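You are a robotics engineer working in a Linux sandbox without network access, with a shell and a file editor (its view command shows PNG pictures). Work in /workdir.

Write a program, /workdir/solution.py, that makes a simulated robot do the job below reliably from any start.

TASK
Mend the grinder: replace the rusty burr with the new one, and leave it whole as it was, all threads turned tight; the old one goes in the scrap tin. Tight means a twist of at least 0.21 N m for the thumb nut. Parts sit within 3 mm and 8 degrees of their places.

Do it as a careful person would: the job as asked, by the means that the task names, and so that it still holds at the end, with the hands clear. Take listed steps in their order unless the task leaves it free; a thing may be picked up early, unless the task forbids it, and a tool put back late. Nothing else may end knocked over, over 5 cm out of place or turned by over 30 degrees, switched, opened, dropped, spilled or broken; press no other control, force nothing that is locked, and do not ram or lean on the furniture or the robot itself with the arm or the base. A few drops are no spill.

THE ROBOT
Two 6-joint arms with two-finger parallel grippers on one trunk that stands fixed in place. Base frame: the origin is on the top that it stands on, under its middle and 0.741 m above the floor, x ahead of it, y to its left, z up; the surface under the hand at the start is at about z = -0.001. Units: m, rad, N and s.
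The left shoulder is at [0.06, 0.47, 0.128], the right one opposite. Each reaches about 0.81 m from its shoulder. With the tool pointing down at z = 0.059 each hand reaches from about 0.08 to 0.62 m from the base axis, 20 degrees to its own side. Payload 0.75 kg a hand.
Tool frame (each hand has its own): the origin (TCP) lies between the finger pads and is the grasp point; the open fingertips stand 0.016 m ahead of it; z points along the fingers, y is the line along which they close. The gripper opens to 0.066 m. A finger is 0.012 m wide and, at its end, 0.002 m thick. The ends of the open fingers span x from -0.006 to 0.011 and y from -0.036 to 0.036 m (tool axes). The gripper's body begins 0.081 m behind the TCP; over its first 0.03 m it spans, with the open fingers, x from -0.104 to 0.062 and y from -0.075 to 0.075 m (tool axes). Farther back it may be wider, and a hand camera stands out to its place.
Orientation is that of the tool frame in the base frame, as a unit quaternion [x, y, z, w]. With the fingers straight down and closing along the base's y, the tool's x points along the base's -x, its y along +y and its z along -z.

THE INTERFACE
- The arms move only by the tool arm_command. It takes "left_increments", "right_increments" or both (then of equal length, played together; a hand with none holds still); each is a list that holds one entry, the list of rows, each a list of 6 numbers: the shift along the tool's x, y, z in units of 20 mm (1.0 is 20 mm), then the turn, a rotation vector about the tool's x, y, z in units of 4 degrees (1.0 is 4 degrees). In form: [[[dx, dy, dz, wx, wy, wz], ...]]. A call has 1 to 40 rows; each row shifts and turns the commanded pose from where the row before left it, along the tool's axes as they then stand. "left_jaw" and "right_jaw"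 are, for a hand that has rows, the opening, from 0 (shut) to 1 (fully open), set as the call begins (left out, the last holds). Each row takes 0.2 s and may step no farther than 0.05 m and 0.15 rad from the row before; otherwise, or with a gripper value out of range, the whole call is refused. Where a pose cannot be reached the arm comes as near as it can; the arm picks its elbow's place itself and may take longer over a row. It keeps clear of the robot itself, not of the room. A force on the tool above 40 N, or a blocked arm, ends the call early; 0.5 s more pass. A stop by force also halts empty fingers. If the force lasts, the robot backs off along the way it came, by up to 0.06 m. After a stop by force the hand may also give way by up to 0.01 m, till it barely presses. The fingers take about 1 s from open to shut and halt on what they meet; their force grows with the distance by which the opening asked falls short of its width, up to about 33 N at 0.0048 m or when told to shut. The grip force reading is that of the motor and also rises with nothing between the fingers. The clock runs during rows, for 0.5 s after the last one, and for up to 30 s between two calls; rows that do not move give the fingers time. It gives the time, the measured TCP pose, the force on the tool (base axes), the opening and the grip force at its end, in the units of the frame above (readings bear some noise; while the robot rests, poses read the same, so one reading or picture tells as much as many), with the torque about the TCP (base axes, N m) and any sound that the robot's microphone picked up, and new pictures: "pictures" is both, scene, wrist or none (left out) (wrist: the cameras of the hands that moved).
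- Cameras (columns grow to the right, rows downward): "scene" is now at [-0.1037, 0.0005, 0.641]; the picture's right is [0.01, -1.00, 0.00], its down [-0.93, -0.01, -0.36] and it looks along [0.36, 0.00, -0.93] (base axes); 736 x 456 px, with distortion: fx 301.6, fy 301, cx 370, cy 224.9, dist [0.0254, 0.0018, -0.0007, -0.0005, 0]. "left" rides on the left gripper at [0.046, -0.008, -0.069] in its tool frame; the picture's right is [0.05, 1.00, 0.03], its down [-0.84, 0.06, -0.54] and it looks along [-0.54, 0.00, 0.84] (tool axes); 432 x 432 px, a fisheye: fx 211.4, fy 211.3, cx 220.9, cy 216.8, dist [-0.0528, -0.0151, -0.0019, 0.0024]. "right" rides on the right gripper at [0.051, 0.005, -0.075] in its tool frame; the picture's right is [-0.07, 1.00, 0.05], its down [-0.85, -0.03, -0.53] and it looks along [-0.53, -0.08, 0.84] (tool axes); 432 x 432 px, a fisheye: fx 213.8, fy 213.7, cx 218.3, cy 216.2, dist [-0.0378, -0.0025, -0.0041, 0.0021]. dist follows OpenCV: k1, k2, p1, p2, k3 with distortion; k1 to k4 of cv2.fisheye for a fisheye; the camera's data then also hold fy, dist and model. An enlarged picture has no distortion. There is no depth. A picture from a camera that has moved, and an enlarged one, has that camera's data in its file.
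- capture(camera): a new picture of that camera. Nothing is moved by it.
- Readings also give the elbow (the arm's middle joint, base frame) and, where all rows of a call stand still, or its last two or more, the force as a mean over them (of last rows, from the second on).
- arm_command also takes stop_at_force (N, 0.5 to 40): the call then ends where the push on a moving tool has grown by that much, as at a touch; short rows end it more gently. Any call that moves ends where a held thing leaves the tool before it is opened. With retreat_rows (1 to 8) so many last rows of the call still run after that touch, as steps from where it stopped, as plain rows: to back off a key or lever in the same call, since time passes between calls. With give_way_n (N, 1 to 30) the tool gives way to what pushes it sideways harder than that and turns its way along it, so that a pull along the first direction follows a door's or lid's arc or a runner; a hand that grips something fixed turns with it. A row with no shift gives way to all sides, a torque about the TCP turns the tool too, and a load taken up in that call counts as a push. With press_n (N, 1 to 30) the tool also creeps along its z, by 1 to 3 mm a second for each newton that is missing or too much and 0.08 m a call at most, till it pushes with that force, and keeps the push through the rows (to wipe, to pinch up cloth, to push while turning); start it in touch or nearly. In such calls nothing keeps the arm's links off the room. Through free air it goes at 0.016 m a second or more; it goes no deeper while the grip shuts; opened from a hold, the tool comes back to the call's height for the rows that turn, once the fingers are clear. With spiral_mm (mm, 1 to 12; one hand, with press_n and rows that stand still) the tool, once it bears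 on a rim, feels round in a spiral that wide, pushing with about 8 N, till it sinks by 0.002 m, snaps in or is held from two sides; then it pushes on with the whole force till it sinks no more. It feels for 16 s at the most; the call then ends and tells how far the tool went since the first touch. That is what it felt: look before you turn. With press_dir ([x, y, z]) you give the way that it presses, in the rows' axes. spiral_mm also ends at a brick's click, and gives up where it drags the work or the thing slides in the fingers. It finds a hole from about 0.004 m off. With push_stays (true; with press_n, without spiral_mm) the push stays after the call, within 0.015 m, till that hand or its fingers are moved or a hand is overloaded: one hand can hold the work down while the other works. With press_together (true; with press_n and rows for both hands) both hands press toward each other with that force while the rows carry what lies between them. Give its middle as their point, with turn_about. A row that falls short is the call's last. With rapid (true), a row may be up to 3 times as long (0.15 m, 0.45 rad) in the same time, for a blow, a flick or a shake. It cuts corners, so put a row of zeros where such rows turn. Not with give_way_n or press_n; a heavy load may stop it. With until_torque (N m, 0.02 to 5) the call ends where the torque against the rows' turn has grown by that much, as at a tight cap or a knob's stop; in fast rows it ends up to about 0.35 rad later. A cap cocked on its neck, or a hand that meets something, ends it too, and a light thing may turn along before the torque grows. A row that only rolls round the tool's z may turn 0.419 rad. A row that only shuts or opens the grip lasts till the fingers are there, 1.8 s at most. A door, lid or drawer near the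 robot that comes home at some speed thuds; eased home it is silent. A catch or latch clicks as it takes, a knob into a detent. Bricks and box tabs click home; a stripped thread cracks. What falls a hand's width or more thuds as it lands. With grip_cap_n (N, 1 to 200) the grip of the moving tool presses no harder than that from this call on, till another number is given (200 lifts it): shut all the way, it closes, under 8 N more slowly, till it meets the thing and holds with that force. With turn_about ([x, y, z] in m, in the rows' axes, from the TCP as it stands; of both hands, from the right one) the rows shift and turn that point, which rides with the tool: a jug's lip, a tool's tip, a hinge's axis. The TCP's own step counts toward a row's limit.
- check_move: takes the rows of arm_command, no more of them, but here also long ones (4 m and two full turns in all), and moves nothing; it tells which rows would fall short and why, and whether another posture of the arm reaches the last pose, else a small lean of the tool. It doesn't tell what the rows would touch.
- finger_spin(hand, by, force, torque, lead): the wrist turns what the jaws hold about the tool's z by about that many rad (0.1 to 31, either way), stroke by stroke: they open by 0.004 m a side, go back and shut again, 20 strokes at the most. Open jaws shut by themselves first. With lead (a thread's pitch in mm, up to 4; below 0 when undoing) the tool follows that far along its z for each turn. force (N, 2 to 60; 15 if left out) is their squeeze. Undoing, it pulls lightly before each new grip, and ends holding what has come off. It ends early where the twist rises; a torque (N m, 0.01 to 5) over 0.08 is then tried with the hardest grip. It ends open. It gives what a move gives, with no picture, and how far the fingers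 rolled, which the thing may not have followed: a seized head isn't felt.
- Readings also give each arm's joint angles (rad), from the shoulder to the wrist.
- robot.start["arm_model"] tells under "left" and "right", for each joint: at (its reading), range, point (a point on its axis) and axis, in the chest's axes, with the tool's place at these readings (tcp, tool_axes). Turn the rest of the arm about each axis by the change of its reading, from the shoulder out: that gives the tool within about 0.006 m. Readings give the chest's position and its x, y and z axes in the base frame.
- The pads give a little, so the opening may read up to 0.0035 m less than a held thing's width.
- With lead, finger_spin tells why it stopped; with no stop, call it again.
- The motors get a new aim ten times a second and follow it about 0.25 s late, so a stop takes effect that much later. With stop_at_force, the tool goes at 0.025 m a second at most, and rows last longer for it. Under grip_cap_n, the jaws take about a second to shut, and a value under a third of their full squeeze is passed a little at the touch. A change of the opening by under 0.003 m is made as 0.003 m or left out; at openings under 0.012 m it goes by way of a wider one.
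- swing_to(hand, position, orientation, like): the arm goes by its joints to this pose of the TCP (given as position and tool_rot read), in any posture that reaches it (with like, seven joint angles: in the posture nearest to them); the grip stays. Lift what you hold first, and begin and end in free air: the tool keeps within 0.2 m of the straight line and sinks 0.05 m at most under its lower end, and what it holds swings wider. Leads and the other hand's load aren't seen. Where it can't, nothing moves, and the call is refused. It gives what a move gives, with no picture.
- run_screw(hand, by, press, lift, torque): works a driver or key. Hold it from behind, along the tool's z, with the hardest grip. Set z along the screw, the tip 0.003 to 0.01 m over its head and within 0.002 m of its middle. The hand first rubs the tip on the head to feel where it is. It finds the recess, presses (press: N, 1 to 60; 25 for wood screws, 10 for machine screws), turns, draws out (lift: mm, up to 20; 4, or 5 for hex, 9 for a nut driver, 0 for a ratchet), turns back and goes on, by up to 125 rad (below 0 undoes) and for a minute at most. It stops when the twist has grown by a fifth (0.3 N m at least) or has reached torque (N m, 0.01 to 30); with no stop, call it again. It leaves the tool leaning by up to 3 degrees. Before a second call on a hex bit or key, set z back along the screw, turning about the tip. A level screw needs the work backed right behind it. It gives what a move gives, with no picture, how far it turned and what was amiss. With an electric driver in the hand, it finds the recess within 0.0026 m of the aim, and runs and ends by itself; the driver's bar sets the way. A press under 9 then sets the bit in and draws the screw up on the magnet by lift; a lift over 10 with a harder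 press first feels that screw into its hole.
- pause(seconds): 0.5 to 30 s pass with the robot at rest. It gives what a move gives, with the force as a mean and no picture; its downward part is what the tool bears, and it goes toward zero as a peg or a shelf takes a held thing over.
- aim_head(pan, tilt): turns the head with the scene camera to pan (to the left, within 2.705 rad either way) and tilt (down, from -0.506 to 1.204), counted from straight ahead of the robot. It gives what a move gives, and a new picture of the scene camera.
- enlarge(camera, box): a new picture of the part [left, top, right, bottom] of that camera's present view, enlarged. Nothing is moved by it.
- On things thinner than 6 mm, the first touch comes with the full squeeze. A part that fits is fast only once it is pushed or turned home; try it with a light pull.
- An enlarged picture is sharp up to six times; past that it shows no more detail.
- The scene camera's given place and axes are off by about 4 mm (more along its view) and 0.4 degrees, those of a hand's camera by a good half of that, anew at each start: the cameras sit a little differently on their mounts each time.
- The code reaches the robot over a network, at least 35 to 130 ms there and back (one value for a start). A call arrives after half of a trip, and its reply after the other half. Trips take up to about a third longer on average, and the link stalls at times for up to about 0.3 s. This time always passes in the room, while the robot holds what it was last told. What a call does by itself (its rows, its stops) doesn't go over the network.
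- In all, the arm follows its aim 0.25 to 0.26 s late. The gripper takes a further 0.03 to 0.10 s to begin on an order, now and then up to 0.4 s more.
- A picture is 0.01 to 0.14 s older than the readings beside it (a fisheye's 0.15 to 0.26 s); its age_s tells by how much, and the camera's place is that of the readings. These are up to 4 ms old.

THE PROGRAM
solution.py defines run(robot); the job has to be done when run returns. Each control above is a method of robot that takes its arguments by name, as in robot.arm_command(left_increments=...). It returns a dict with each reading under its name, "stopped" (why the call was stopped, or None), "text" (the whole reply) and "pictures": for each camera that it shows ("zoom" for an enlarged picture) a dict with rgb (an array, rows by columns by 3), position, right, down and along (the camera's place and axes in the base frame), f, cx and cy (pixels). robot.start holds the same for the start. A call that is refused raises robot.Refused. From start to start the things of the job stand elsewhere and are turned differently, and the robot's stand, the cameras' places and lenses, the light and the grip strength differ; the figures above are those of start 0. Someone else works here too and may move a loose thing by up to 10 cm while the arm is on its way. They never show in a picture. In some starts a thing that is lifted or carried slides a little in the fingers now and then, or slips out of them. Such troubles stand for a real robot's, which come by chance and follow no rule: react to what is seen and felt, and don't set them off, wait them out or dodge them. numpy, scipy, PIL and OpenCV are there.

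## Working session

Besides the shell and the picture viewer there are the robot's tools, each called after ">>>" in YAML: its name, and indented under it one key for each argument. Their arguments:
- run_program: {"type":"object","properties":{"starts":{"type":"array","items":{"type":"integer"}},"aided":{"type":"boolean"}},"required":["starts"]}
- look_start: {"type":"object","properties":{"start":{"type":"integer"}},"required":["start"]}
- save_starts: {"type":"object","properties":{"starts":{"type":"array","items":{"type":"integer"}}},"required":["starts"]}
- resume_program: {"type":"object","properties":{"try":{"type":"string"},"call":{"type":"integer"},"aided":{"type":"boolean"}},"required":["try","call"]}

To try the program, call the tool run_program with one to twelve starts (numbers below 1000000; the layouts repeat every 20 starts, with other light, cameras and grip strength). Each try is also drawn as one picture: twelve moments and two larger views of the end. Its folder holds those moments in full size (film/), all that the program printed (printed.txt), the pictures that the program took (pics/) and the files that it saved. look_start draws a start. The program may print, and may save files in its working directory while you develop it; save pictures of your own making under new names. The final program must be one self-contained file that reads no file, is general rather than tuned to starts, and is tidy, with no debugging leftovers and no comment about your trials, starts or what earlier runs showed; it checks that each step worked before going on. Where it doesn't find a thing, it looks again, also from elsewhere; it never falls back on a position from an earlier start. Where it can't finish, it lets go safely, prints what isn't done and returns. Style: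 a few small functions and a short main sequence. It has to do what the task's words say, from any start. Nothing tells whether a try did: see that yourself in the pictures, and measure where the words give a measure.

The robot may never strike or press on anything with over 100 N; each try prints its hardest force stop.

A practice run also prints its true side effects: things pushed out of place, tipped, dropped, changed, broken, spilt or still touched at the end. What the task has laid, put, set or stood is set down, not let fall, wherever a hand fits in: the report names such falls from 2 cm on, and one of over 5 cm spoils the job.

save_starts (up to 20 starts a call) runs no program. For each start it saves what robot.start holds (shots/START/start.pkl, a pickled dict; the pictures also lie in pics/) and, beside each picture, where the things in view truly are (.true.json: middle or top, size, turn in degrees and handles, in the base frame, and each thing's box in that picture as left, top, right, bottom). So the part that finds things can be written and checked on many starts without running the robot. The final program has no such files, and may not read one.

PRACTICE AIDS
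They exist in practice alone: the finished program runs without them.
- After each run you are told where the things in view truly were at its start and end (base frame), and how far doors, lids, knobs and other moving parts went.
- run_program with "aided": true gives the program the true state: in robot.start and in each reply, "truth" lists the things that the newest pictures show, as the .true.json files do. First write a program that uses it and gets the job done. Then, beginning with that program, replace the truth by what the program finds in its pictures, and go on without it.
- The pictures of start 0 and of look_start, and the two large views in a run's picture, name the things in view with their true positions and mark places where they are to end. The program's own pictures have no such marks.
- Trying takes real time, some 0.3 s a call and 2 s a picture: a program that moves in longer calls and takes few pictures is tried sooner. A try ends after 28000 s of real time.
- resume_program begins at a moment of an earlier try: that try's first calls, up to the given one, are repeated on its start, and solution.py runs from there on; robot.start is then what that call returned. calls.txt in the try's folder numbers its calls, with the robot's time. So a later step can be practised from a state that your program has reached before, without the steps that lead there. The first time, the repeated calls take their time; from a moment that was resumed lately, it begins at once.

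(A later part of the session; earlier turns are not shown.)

>>> run_program:
  starts: [0]
  aided: true

```text
start 0: the program ran to its end; ended at 2 s after 5 calls; force stops 0; side effects: none; picture: runs/003_start0/film.png
truly, at the start (base frame, m): new burr middle [0.245, -0.106, 0.021], turned -53.0 degrees; brass hopper middle [0.181, 0.019, 0.113], turned -87.0 degrees; grinder handle middle [0.183, -0.014, 0.169], turned -87.0 degrees; thumb nut middle [0.181, 0.019, 0.173], turned 83.0 degrees; rusty burr middle [0.181, 0.019, 0.096], turned -87.0 degrees; scrap tin top [0.112, 0.29, 0.003], turned -56.0 degrees; scrap tin middle [0.112, 0.29, 0.013], turned -56.0 degrees; leaflet middle [0.478, -0.184, 0.132], turned -101.0 degrees
truly, at the end (base frame, m): new burr middle [0.245, -0.106, 0.021], turned -53.0 degrees; brass hopper middle [0.181, 0.019, 0.113], turned -87.0 degrees; grinder handle middle [0.183, -0.014, 0.169], turned -87.0 degrees; thumb nut middle [0.181, 0.019, 0.173], turned 83.0 degrees; rusty burr middle [0.181, 0.019, 0.096], turned -87.0 degrees; scrap tin top [0.112, 0.29, 0.003], turned -56.0 degrees; scrap tin middle [0.112, 0.29, 0.013], turned -56.0 degrees; leaflet middle [0.478, -0.184, 0.132], turned -101.0 degrees
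```

View /workdir/pics/all.png

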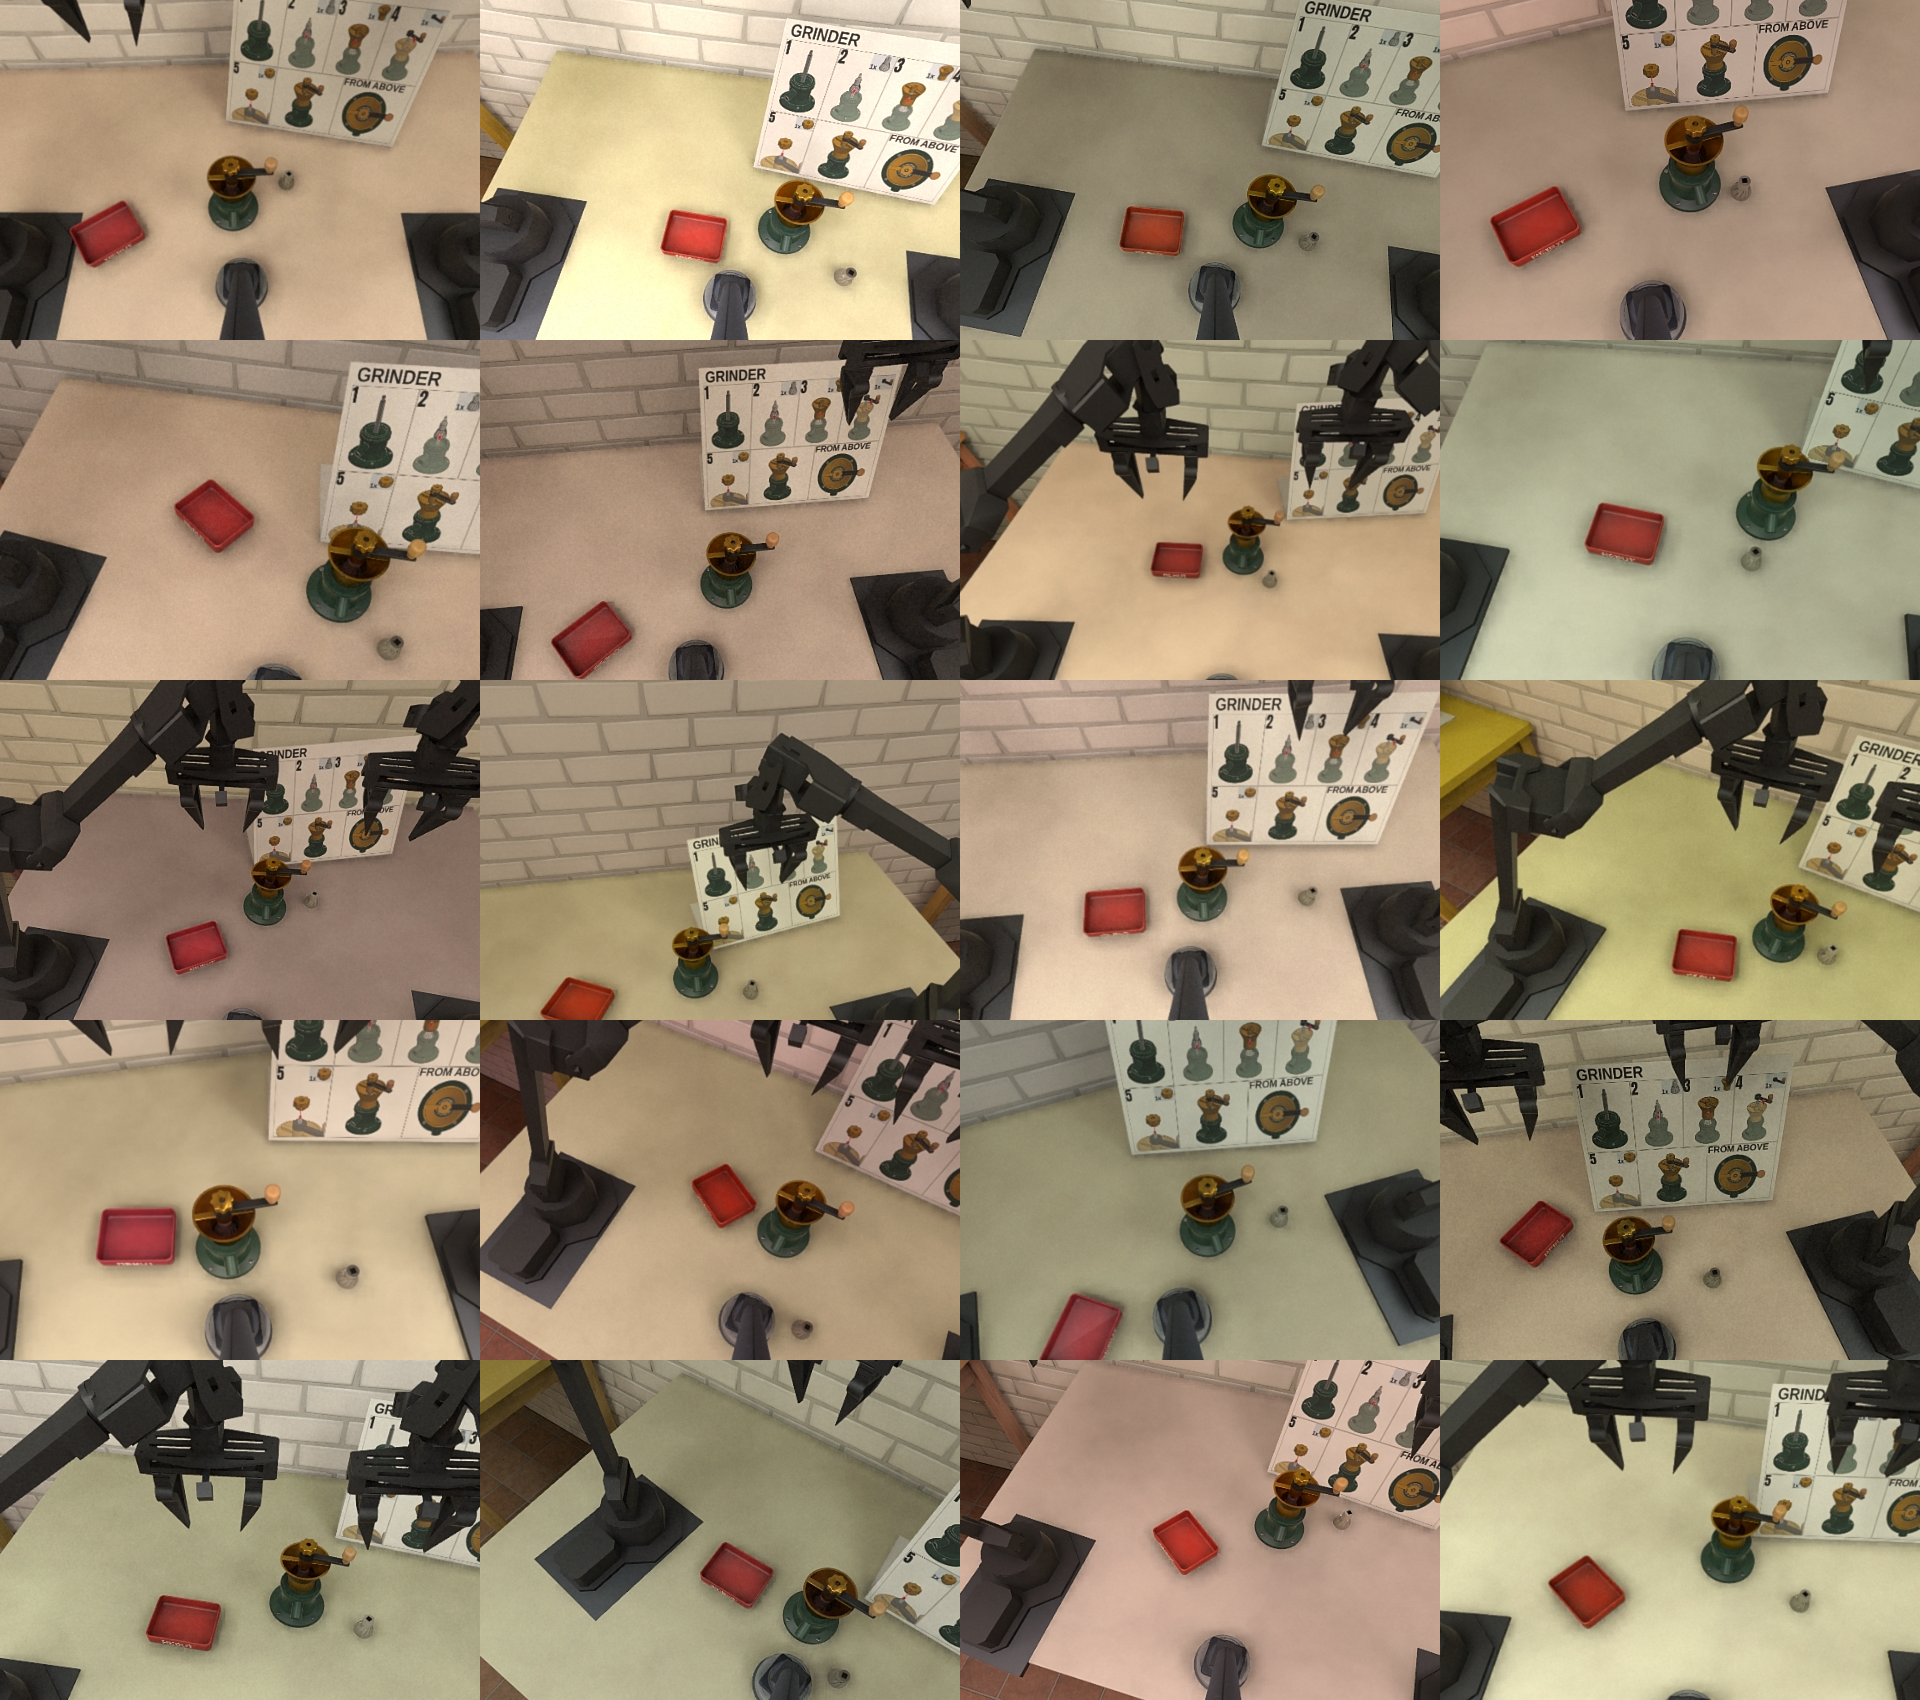

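```bash
cd /workdir; python3 - <<'EOF'
from PIL import Image
import numpy as np, glob
f=sorted(glob.glob('runs/003_start0/pics/*zoom.png'))
ims=[np.array(Image.open(x).convert('RGB').resize((900,556),Image.LANCZOS)) for x in f]
Image.fromarray(np.vstack([np.hstack(ims[:2]),np.hstack(ims[2:])])).save('pics/leaf.png')
EOF
```

```text
(no output)
```

View /workdir/pics/leaf.png

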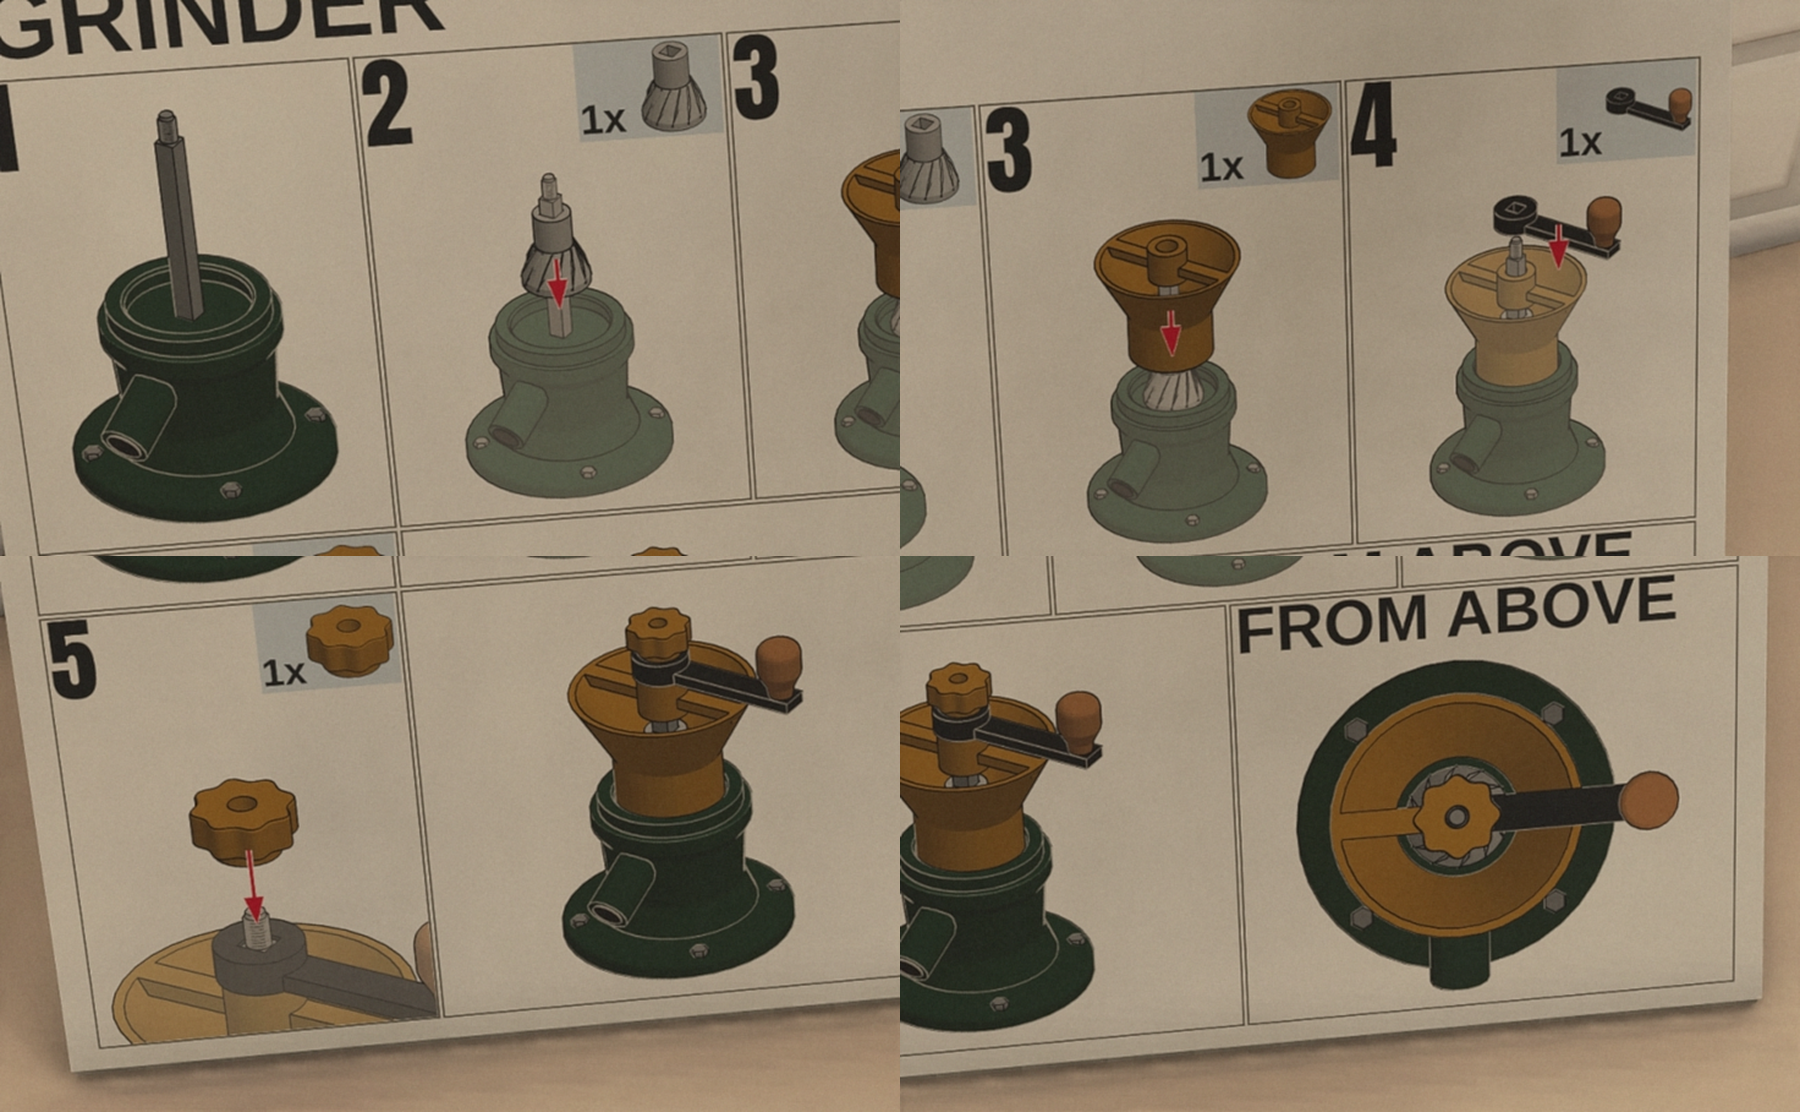

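```bash
cd /workdir; python3 -c "import torch" ; python3 -c "import matplotlib; print(matplotlib.__version__)"; python3 -c "import numba"; python3 -c "import sklearn"; which gcc g++; cat > solution.py <<'EOF'
import numpy as np, pickle
from scipy.spatial.transform import Rotation as Rot
np.set_printoptions(precision=4, suppress=True, linewidth=150)
def show(tag,r,s='right'):
    print(tag, 't',r['t'], r[s+'_position'], np.degrees((Rot.from_quat(r[s+'_tool_rot'])*Rot.from_quat([0,1,0,0]).inv()).as_rotvec()).round(2), 'F',r[s+'_ft_force'], r[s+'_ft_torque'], r[s+'_grip_width'], r['stopped'])
def tool(yaw, tilt):
    # yaw: heading of the outward direction; tilt: fingers lean outward
    return Rot.from_euler('z',yaw)*Rot.from_euler('y',-tilt)*Rot.from_quat([0,1,0,0])
def run(robot):
    r=robot.start; show('start',r)
    for i in range(3):
        r=robot.arm_command(right_increments=[[[0]*6]]); show('zero',r)
    print(r['text'])
    for ax in range(3):
        for sgn in (1,-1):
            for i in range(6):
                row=[0]*6; row[ax]=sgn*0.05
                r=robot.arm_command(right_increments=[[row]]); show(f'ax{ax} {sgn}',r)
    g=[t for t in robot.start['truth'] if t['name']=='thumb nut'][0]['centre']
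    yaw=np.arctan2(g[1]+0.47,g[0]-0.06)
    for z,tilt in ((0.27,0),(0.22,0),(0.23,0.5),(0.3,0.5)):
        r=robot.swing_to(hand='right',position=[g[0],g[1],z],orientation=list(tool(yaw,tilt).as_quat())); show('swing',r)
        print(r['text'])
        r=robot.arm_command(right_increments=[[[0]*6]],pictures='both'); show('zero',r)
        r=robot.enlarge(camera='right',box=[130,80,310,260])
    print(robot.check_move(right_increments=[[[0,0,-10,0,0,0],[0,0,-10,0,0,0]]])['text'])
    print(robot.check_move(right_increments=[[[0,0,-1,0,0,0]]]))
EOF
```

```text
Traceback (most recent call last):
  File "<string>", line 1, in <module>
    import torch
ModuleNotFoundError: No module named 'torch'
Traceback (most recent call last):
  File "<string>", line 1, in <module>
    import matplotlib; print(matplotlib.__version__)
    ^^^^^^^^^^^^^^^^^
ModuleNotFoundError: No module named 'matplotlib'
Traceback (most recent call last):
  File "<string>", line 1, in <module>
    import numba
ModuleNotFoundError: No module named 'numba'
Traceback (most recent call last):
  File "<string>", line 1, in <module>
    import sklearn
ModuleNotFoundError: No module named 'sklearn'
which: no gcc in (/usr/local/sbin:/usr/local/bin:/usr/sbin:/usr/bin:/sbin:/bin)
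which: no g++ in (/usr/local/sbin:/usr/local/bin:/usr/sbin:/usr/bin:/sbin:/bin)
```

>>> run_program:
  starts: [4]
  aided: true

```text
start 4: the program ran to its end; ended at 40 s after 53 calls; force stops 0; side effects: none; picture: runs/004_start4/film.png
truly, at the start (base frame, m): new burr middle [0.135, -0.167, 0.022], turned 141.0 degrees; brass hopper middle [0.216, -0.067, 0.114], turned -84.0 degrees; grinder handle middle [0.219, -0.101, 0.171], turned -84.0 degrees; thumb nut middle [0.216, -0.067, 0.173], turned -84.0 degrees; rusty burr middle [0.216, -0.067, 0.097], turned -84.0 degrees; scrap tin top [0.303, 0.194, 0.004], turned -121.0 degrees; leaflet middle [0.442, -0.202, 0.132], turned -79.0 degrees; scrap tin middle [0.303, 0.194, 0.014], turned -121.0 degrees
truly, at the end (base frame, m): new burr middle [0.135, -0.167, 0.022], turned 141.0 degrees; brass hopper middle [0.216, -0.067, 0.114], turned -84.0 degrees; grinder handle middle [0.219, -0.101, 0.171], turned -84.0 degrees; thumb nut middle [0.216, -0.067, 0.173], turned -84.0 degrees; rusty burr middle [0.216, -0.067, 0.097], turned -84.0 degrees; scrap tin top [0.303, 0.194, 0.004], turned -121.0 degrees; leaflet middle [0.442, -0.202, 0.132], turned -79.0 degrees; scrap tin middle [0.303, 0.194, 0.014], turned -121.0 degrees
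 0.0], [0.0, 0.0, 1.0]]
head pan, tilt: [0.281, 1.141]
zero t 37.5 [0.216, -0.0658, 0.219] [ 16.32 -23.56  67.38] F [3.2, 9.9, 3.0] [-0.21, -0.04, 0.0] 0.0661 None
swing t 38.6 [0.2156, -0.066, 0.2856] [ 16.09 -23.46  67.56] F [-0.3, -0.7, -4.9] [0.1, -0.05, 0.02] 0.0661 None
t: 38.6
left_position: [0.3005, 0.4699, 0.3281]
left_tool_rot: [0.0, 1.0, 0.002, -0.007]
left_ft_force: [-2.0, -0.3, -2.4]
left_ft_torque: [-0.06, -0.23, -0.06]
left_grip_width: 0.0661
left_grip_force: 0.0
left_joint angles: [0.003, -0.33, 0.0, 1.573, -0.003, 1.913, 0.002]
left_elbow: [0.019, 0.4701, 0.4311]
right_position: [0.2156, -0.066, 0.2856]
right_tool_rot: [-0.55, 0.802, 0.131, 0.191]
right_ft_force: [-0.3, -0.7, -4.9]
right_ft_torque: [0.1, -0.05, 0.02]
right_grip_width: 0.0661
right_grip_force: 0.0
right_joint angles: [1.203, -0.049, 0.0, 1.51, 0.0, 1.213, 0.0]
right_elbow: [0.0761, -0.4279, 0.431]
chest position: [-0.0, -0.0001, 0.1281]
chest axes: [[1.0, 0.0, 0.0], [0.0, 1.0, 0.0], [0.0, 0.0, 1.0]]
head pan, tilt: [0.281, 1.141]
zero t 39.4 [0.2156, -0.0661, 0.2861] [ 16.09 -23.46  67.56] F [0.0, -1.9, -4.7] [0.16, -0.11, 0.0] 0.0661 None
right hand would fall short: row 2 (row 2: joint 5 at its end (1 is at the shoulder); short by 0.149 m and 0.0 rad; no clear posture reaches the last pose from here)
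{'stopped': None, 'text': 'every row is in reach', 'every row is in reach': '', 'truth': [{'name': 'new burr', 'centre': [0.135, -0.167, 0.022], 'size': [0.038, 0.038, 0.044], 'yaw': 141.0, 'tilt': 0, 'foot_top_z': [0.0, 0.044]}, {'name': 'brass hopper', 'centre': [0.216, -0.067, 0.114], 'size': [0.092, 0.092, 0.078], 'yaw': -84.0, 'tilt': 0, 'foot_top_z': [0.075, 0.153]}, {'name': 'grinder handle', 'centre': [0.219, -0.101, 0.171], 'size': [0.095, 0.028, 0.036], 'yaw': -84.0, 'tilt': 0, 'foot_top_z': [0.153, 0.189]}, {'name': 'thumb nut', 'centre': [0.216, -0.067, 0.173], 'size': [0.031, 0.031, 0.017], 'yaw': -84.0, 'tilt': 0, 'foot_top_z': [0.165, 0.182]}, {'name': 'rusty burr', 'centre': [0.216, -0.067, 0.097], 'size': [0.038, 0.038, 0.044], 'yaw': -84.0, 'tilt': 0, 'foot_top_z': [0.075, 0.119]}, {'name': 'scrap tin', 'top': [0.303, 0.194, 0.004], 'size': [0.12, 0.09], 'yaw': -121.0}, {'name': 'leaflet', 'centre': [0.442, -0.202, 0.132], 'size': [0.42, 0.193, 0.265], 'yaw': -79.0, 'tilt': 0, 'foot_top_z': [0.0, 0.265]}, {'name': 'scrap tin', 'centre': [0.303, 0.194, 0.014], 'size': [0.13, 0.1, 0.028], 'yaw': -121.0, 'tilt': 0, 'foot_top_z': [0.0, 0.028]}], 'pictures': {}}
```

```bash
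cd /workdir; grep -E "^(start|zero|ax|swing)" runs/004_start4/printed.txt; ls runs/004_start4/pics; cat > mont.py <<'EOF'
import sys, numpy as np
from PIL import Image, ImageDraw
def mont(files, out, cols=3, h=432):
    ims=[]
    for f in files:
        im=Image.open(f).convert('RGB') if isinstance(f,str) else Image.fromarray(f)
        if h: im=im.resize((int(im.width*h/im.height),h),Image.LANCZOS)
        if isinstance(f,str): ImageDraw.Draw(im).text((3,3),f.split('/')[-1],fill=(255,255,0))
        ims.append(im)
    rows=[ims[i:i+cols] for i in range(0,len(ims),cols)]
    W=max(sum(i.width for i in r) for r in rows); H=sum(max(i.height for i in r) for r in rows)
    M=Image.new('RGB',(W,H)); y=0
    for r in rows:
        x=0
        for i in r: M.paste(i,(x,y)); x+=i.width
        y+=max(i.height for i in r)
    M.save(out)
if __name__=='__main__':
    mont(sys.argv[4:], sys.argv[1], int(sys.argv[2]), int(sys.argv[3]))
EOF
python3 mont.py pics/m.png 3 400 $(ls runs/004_start4/pics/*.png | grep -v /000_)
```

```text
start t 0.0 [0.2946, -0.1957, 0.3317] [-0.57  0.57  0.11] F [-0.5, 0.2, 0.2] [-0.04, -0.02, 0.0] 0.0661 None
zero t 0.8 [0.2947, -0.1956, 0.3317] [-0.57  0.57  0.23] F [1.0, 0.8, 1.0] [-0.03, 0.12, 0.03] 0.0661 None
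zero t 1.6 [0.2947, -0.1956, 0.3317] [-0.57  0.57  0.23] F [0.3, 0.9, 0.8] [0.01, 0.13, 0.04] 0.0661 None
zero t 2.4 [0.2947, -0.1956, 0.3317] [-0.57  0.57  0.23] F [1.7, 1.0, 1.3] [0.01, 0.08, 0.02] 0.0661 None
ax0 1 t 3.2 [0.2944, -0.1953, 0.3317] [-0.57  0.57  0.23] F [2.5, 1.2, 3.2] [-0.04, 0.12, 0.05] 0.0661 None
ax0 1 t 4.0 [0.2942, -0.1953, 0.3306] [-0.69  0.57  0.23] F [5.4, 5.9, 7.1] [-0.09, 0.16, 0.07] 0.0661 None
ax0 1 t 4.7 [0.2929, -0.1945, 0.3307] [-0.69  0.69  0.23] F [6.0, 6.7, 6.7] [-0.06, 0.18, 0.03] 0.0661 None
ax0 1 t 5.5 [0.2928, -0.1944, 0.3306] [-0.8   0.69  0.23] F [5.6, 7.0, 6.8] [-0.09, 0.22, 0.07] 0.0661 None
ax0 1 t 6.3 [0.2913, -0.1931, 0.3299] [-0.8   0.69  0.23] F [5.7, 7.3, 7.0] [-0.12, 0.17, 0.05] 0.0661 None
ax0 1 t 7.1 [0.2908, -0.1936, 0.3281] [-1.03  0.92  0.23] F [7.5, 8.8, 6.7] [-0.08, 0.19, 0.05] 0.0661 None
ax0 -1 t 7.9 [0.2908, -0.1936, 0.3281] [-1.03  0.92  0.23] F [6.9, 6.7, 3.8] [-0.02, 0.14, 0.04] 0.0661 None
ax0 -1 t 8.7 [0.2908, -0.1936, 0.3282] [-1.03  0.92  0.23] F [3.9, 5.7, 3.2] [-0.01, 0.1, -0.01] 0.0661 None
ax0 -1 t 9.5 [0.2909, -0.1938, 0.3282] [-1.03  0.92  0.23] F [2.0, 2.9, -0.2] [-0.02, 0.06, -0.02] 0.0661 None
ax0 -1 t 10.3 [0.2919, -0.1944, 0.3279] [-1.03  0.92  0.23] F [-0.3, 0.2, -2.7] [0.05, 0.08, 0.02] 0.0661 None
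ax0 -1 t 11.1 [0.292, -0.1945, 0.3279] [-1.03  0.92  0.23] F [-2.2, -2.4, -5.8] [0.1, 0.04, -0.01] 0.0661 None
ax0 -1 t 11.9 [0.2925, -0.1945, 0.3291] [-0.8   0.69  0.23] F [-3.6, -3.7, -6.4] [0.12, -0.04, 0.04] 0.0661 None
ax1 1 t 12.7 [0.2928, -0.1941, 0.3301] [-0.57  0.57  0.23] F [-4.9, -5.3, -7.5] [0.2, -0.07, 0.07] 0.0661 None
ax1 1 t 13.4 [0.2929, -0.1942, 0.3309] [-0.57  0.46  0.23] F [-4.6, -6.2, -7.3] [0.19, -0.06, 0.0] 0.0661 None
ax1 1 t 14.2 [0.2933, -0.1936, 0.3317] [-0.46  0.46  0.23] F [-5.1, -6.7, -7.7] [0.22, -0.08, 0.03] 0.0661 None
ax1 1 t 15.0 [0.2941, -0.193, 0.3315] [-0.46  0.46  0.23] F [-4.1, -6.6, -7.9] [0.22, -0.04, 0.05] 0.0661 None
ax1 1 t 15.8 [0.2945, -0.192, 0.3315] [-0.46  0.46  0.23] F [-5.5, -7.1, -6.5] [0.18, -0.02, 0.08] 0.0661 None
ax1 1 t 16.6 [0.2943, -0.1906, 0.3326] [-0.46  0.46  0.23] F [-5.9, -7.3, -8.2] [0.2, -0.08, 0.06] 0.0661 None
ax1 -1 t 17.4 [0.2943, -0.1906, 0.3326] [-0.46  0.46  0.23] F [-3.7, -4.2, -4.8] [0.09, 0.02, 0.02] 0.0661 None
ax1 -1 t 18.2 [0.2942, -0.1906, 0.3326] [-0.46  0.46  0.23] F [-2.0, -2.0, -1.9] [0.07, 0.07, 0.02] 0.0661 None
ax1 -1 t 19.0 [0.2942, -0.1906, 0.3326] [-0.46  0.46  0.23] F [0.4, 0.0, 0.1] [0.02, 0.07, 0.01] 0.0661 None
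ax1 -1 t 19.8 [0.2949, -0.1917, 0.3314] [-0.57  0.46  0.23] F [3.9, 4.7, 7.6] [-0.11, 0.19, 0.02] 0.0661 None
ax1 -1 t 20.6 [0.2953, -0.1924, 0.3295] [-0.8   0.69  0.23] F [6.7, 7.0, 7.2] [-0.1, 0.17, 0.02] 0.0661 None
ax1 -1 t 21.4 [0.295, -0.1926, 0.3282] [-1.03  0.92  0.23] F [7.5, 8.9, 7.9] [-0.13, 0.16, -0.01] 0.0661 None
ax2 1 t 22.2 [0.2956, -0.193, 0.3282] [-1.03  0.92  0.23] F [6.8, 8.5, 6.9] [-0.09, 0.17, 0.03] 0.0661 None
ax2 1 t 23.0 [0.296, -0.1924, 0.326] [-1.03  0.92  0.23] F [7.0, 8.5, 7.9] [-0.09, 0.17, 0.05] 0.0661 None
ax2 1 t 23.8 [0.2961, -0.1925, 0.325] [-1.03  0.92  0.23] F [7.9, 9.3, 6.7] [-0.12, 0.17, 0.02] 0.0661 None
ax2 1 t 24.6 [0.2963, -0.192, 0.324] [-0.92  0.92  0.23] F [6.3, 8.2, 7.3] [-0.09, 0.18, 0.02] 0.0661 None
ax2 1 t 25.3 [0.2959, -0.1926, 0.3226] [-1.03  0.92  0.23] F [7.8, 8.1, 6.9] [-0.12, 0.19, 0.02] 0.0661 None
ax2 1 t 26.1 [0.2951, -0.1933, 0.3224] [-1.03  0.92  0.23] F [7.4, 9.8, 7.3] [-0.12, 0.16, 0.03] 0.0661 None
ax2 -1 t 26.9 [0.295, -0.1934, 0.3224] [-0.92  0.8   0.23] F [5.6, 5.5, 5.1] [-0.07, 0.17, 0.02] 0.0661 None
ax2 -1 t 27.7 [0.295, -0.1938, 0.3228] [-1.03  0.92  0.23] F [-1.4, -1.3, -5.5] [0.19, -0.04, 0.04] 0.0661 None
ax2 -1 t 28.5 [0.2947, -0.194, 0.3229] [-1.15  1.03  0.23] F [-0.6, -1.2, -5.0] [0.2, -0.08, 0.0] 0.0661 None
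ax2 -1 t 29.3 [0.2947, -0.1942, 0.3254] [-1.03  0.92  0.23] F [-2.6, -1.5, -6.2] [0.22, -0.12, 0.04] 0.0661 None
ax2 -1 t 30.1 [0.2943, -0.1948, 0.3271] [-0.92  0.8   0.23] F [-2.5, -2.4, -6.2] [0.21, -0.06, 0.01] 0.0661 None
ax2 -1 t 30.9 [0.2941, -0.1949, 0.328] [-0.92  0.8   0.23] F [-1.4, -2.5, -5.6] [0.19, -0.06, 0.01] 0.0661 None
swing t 32.3 [0.2149, -0.0685, 0.2635] [-0.85  1.09 68.49] F [-4.0, -9.9, -5.2] [-0.16, 0.15, 0.01] 0.0661 None
zero t 33.1 [0.2151, -0.0683, 0.2634] [-0.85  1.09 68.49] F [-4.2, -10.1, -4.9] [-0.15, 0.12, -0.01] 0.0661 None
swing t 34.2 [0.2165, -0.0648, 0.2066] [-1.34  1.71 68.71] F [4.8, 12.9, 3.0] [-0.17, 0.07, -0.02] 0.0661 None
zero t 35.0 [0.2165, -0.065, 0.2067] [-1.22  1.58 68.9 ] F [4.5, 12.5, 4.0] [-0.21, 0.0, -0.01] 0.0661 None
swing t 36.7 [0.2161, -0.0657, 0.2193] [ 16.22 -23.59  67.45] F [3.4, 8.3, 2.7] [-0.15, -0.04, -0.01] 0.0661 None
zero t 37.5 [0.216, -0.0658, 0.219] [ 16.32 -23.56  67.38] F [3.2, 9.9, 3.0] [-0.21, -0.04, 0.0] 0.0661 None
swing t 38.6 [0.2156, -0.066, 0.2856] [ 16.09 -23.46  67.56] F [-0.3, -0.7, -4.9] [0.1, -0.05, 0.02] 0.0661 None
zero t 39.4 [0.2156, -0.0661, 0.2861] [ 16.09 -23.46  67.56] F [0.0, -1.9, -4.7] [0.16, -0.11, 0.0] 0.0661 None
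000_left.json
000_left.png
000_right.json
000_right.png
000_scene.json
000_scene.png
046_right.json
046_right.png
046_scene.json
046_scene.png
047_zoom.json
047_zoom.png
049_right.json
049_right.png
049_scene.json
049_scene.png
050_zoom.json
050_zoom.png
052_right.json
052_right.png
052_scene.json
052_scene.png
053_zoom.json
053_zoom.png
055_right.json
055_right.png
055_scene.json
055_scene.png
056_zoom.json
056_zoom.png
```

View /workdir/pics/m.png

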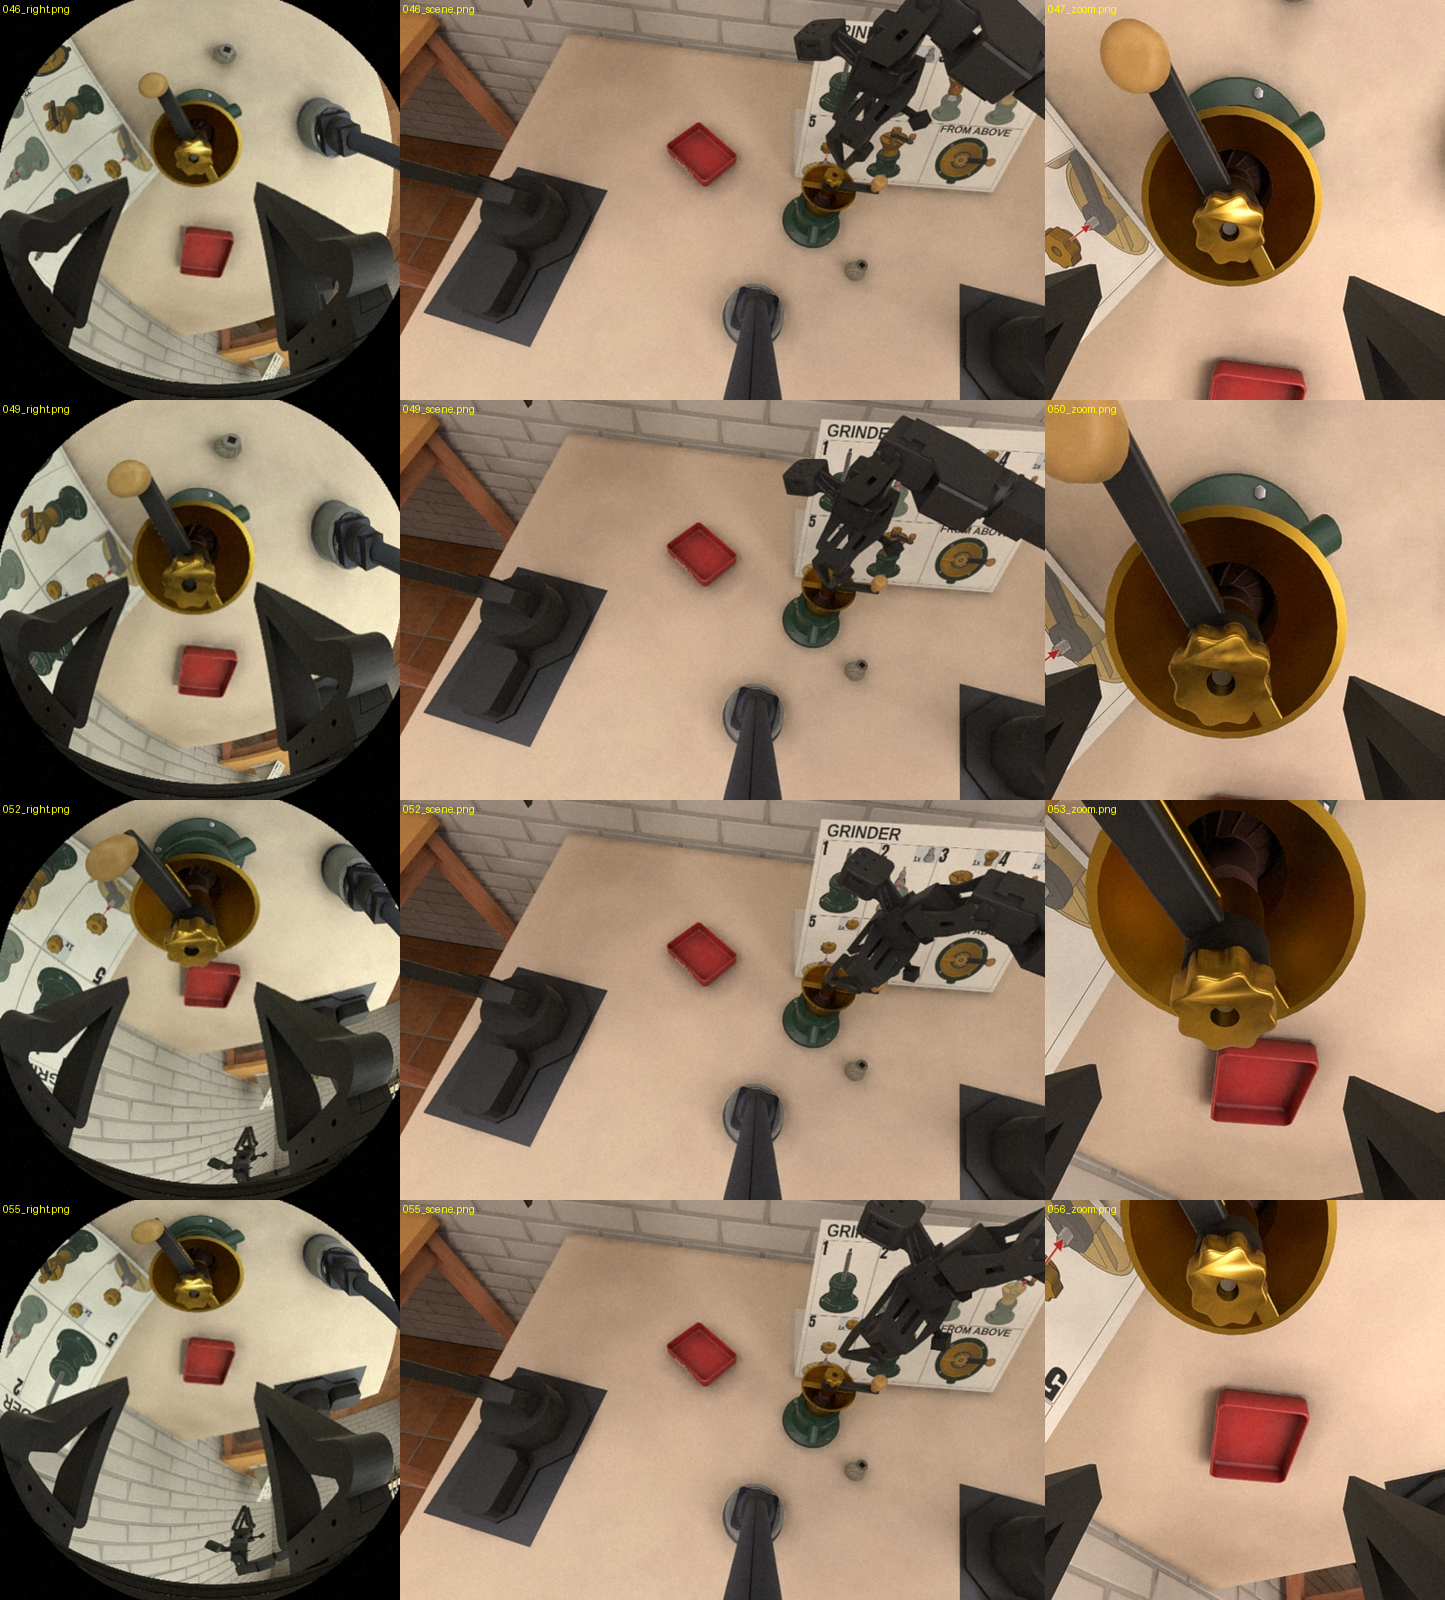

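```bash
cd /workdir; cat > solution.py <<'EOF'
import numpy as np, pickle
from scipy.spatial.transform import Rotation as Rot
np.set_printoptions(precision=4, suppress=True, linewidth=150)
def tool(yaw, tilt):
    return Rot.from_euler('z',yaw)*Rot.from_euler('y',-tilt)*Rot.from_quat([0,1,0,0])
def proj(pic,X):
    d=(np.asarray(X)-pic['position'])@np.array([pic['right'],pic['down'],pic['along']]).T
    r=np.hypot(d[0],d[1]); th=np.arctan2(r,d[2])
    if pic.get('model')=='fisheye':
        k=pic['dist']; t=th*(1+k[0]*th**2+k[1]*th**4+k[2]*th**6+k[3]*th**8)
    else: t=np.tan(th)
    return np.array([pic['cx'],pic['cy']])+pic['f']*t*d[:2]/r
def zoom(robot,cam,pic,X,h):
    u,v=proj(pic,X); w=h*(1.6 if cam=='scene' else 1)
    return robot.enlarge(camera=cam,box=[int(u-w),int(v-h),int(u+w),int(v+h)])
def run(robot):
    T={t['name']:t for t in robot.start['truth']}
    g=np.array(T['thumb nut']['centre']); b=np.array(T['new burr']['centre'])
    for z in (0.15,0.05): zoom(robot,'scene',robot.start['pictures']['scene'],[g[0],g[1],z],38)
    zoom(robot,'scene',robot.start['pictures']['scene'],b,38)
    yaw=np.arctan2(g[1]-0.47,g[0]-0.06); e=np.array([np.cos(yaw),np.sin(yaw),0])
    for z,d,tilt in ((0.25,0.17,0.5),(0.15,0.13,0.9),(0.07,0.13,0.9)):
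        p=g-d*e; p[2]=z
        r=robot.swing_to(hand='left',position=list(p),orientation=list(tool(yaw,tilt).as_quat()))
        r=robot.arm_command(left_increments=[[[0]*6]],pictures='wrist')
        pic=r['pictures']['left']
        zoom(robot,'left',pic,[g[0],g[1],0.1],110)
        for zz in (0.15,0.05): zoom(robot,'left',pic,[g[0],g[1],zz],70)
EOF
```

```text
(no output)
```

>>> run_program:
  starts: [4]
  aided: true

```text
start 4: the program ran to its end; ended at 9 s after 18 calls; force stops 0; side effects: none; picture: runs/005_start4/film.png
truly, at the start (base frame, m): new burr middle [0.135, -0.167, 0.022], turned 141.0 degrees; brass hopper middle [0.216, -0.067, 0.114], turned -84.0 degrees; grinder handle middle [0.219, -0.101, 0.171], turned -84.0 degrees; thumb nut middle [0.216, -0.067, 0.173], turned -84.0 degrees; rusty burr middle [0.216, -0.067, 0.097], turned -84.0 degrees; scrap tin top [0.303, 0.194, 0.004], turned -121.0 degrees; leaflet middle [0.442, -0.202, 0.132], turned -79.0 degrees; scrap tin middle [0.303, 0.194, 0.014], turned -121.0 degrees
truly, at the end (base frame, m): new burr middle [0.135, -0.167, 0.022], turned 141.0 degrees; brass hopper middle [0.216, -0.067, 0.114], turned -84.0 degrees; grinder handle middle [0.219, -0.101, 0.171], turned -84.0 degrees; thumb nut middle [0.216, -0.067, 0.173], turned -84.0 degrees; rusty burr middle [0.216, -0.067, 0.097], turned -84.0 degrees; scrap tin top [0.303, 0.194, 0.004], turned -121.0 degrees; scrap tin middle [0.303, 0.194, 0.014], turned -121.0 degrees; leaflet middle [0.442, -0.202, 0.132], turned -79.0 degrees
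```

```bash
cd /workdir; python3 mont.py pics/m.png 4 432 $(ls runs/005_start4/pics/*.png | grep -v /000_ | tail -n 12);  python3 mont.py pics/m2.png 2 456 $(ls runs/005_start4/pics/*.png | grep -v /000_ | head -n 3); cat runs/005_start4/pics/00[67]*.json
```

```text
{"position": [0.1441, 0.1713, 0.2892], "right": [0.933, 0.3586, 0.0318], "down": [0.1448, -0.4545, 0.879], "along": [0.3296, -0.8155, -0.4759], "f": 301.7, "cx": 262.8, "cy": 300.6, "age_s": 0.17}{"position": [0.1441, 0.1713, 0.2892], "right": [0.933, 0.3586, 0.0318], "down": [0.1448, -0.4545, 0.879], "along": [0.3296, -0.8155, -0.4759], "f": 610.1, "cx": 275.5, "cy": 227.2, "age_s": 0.17}
```

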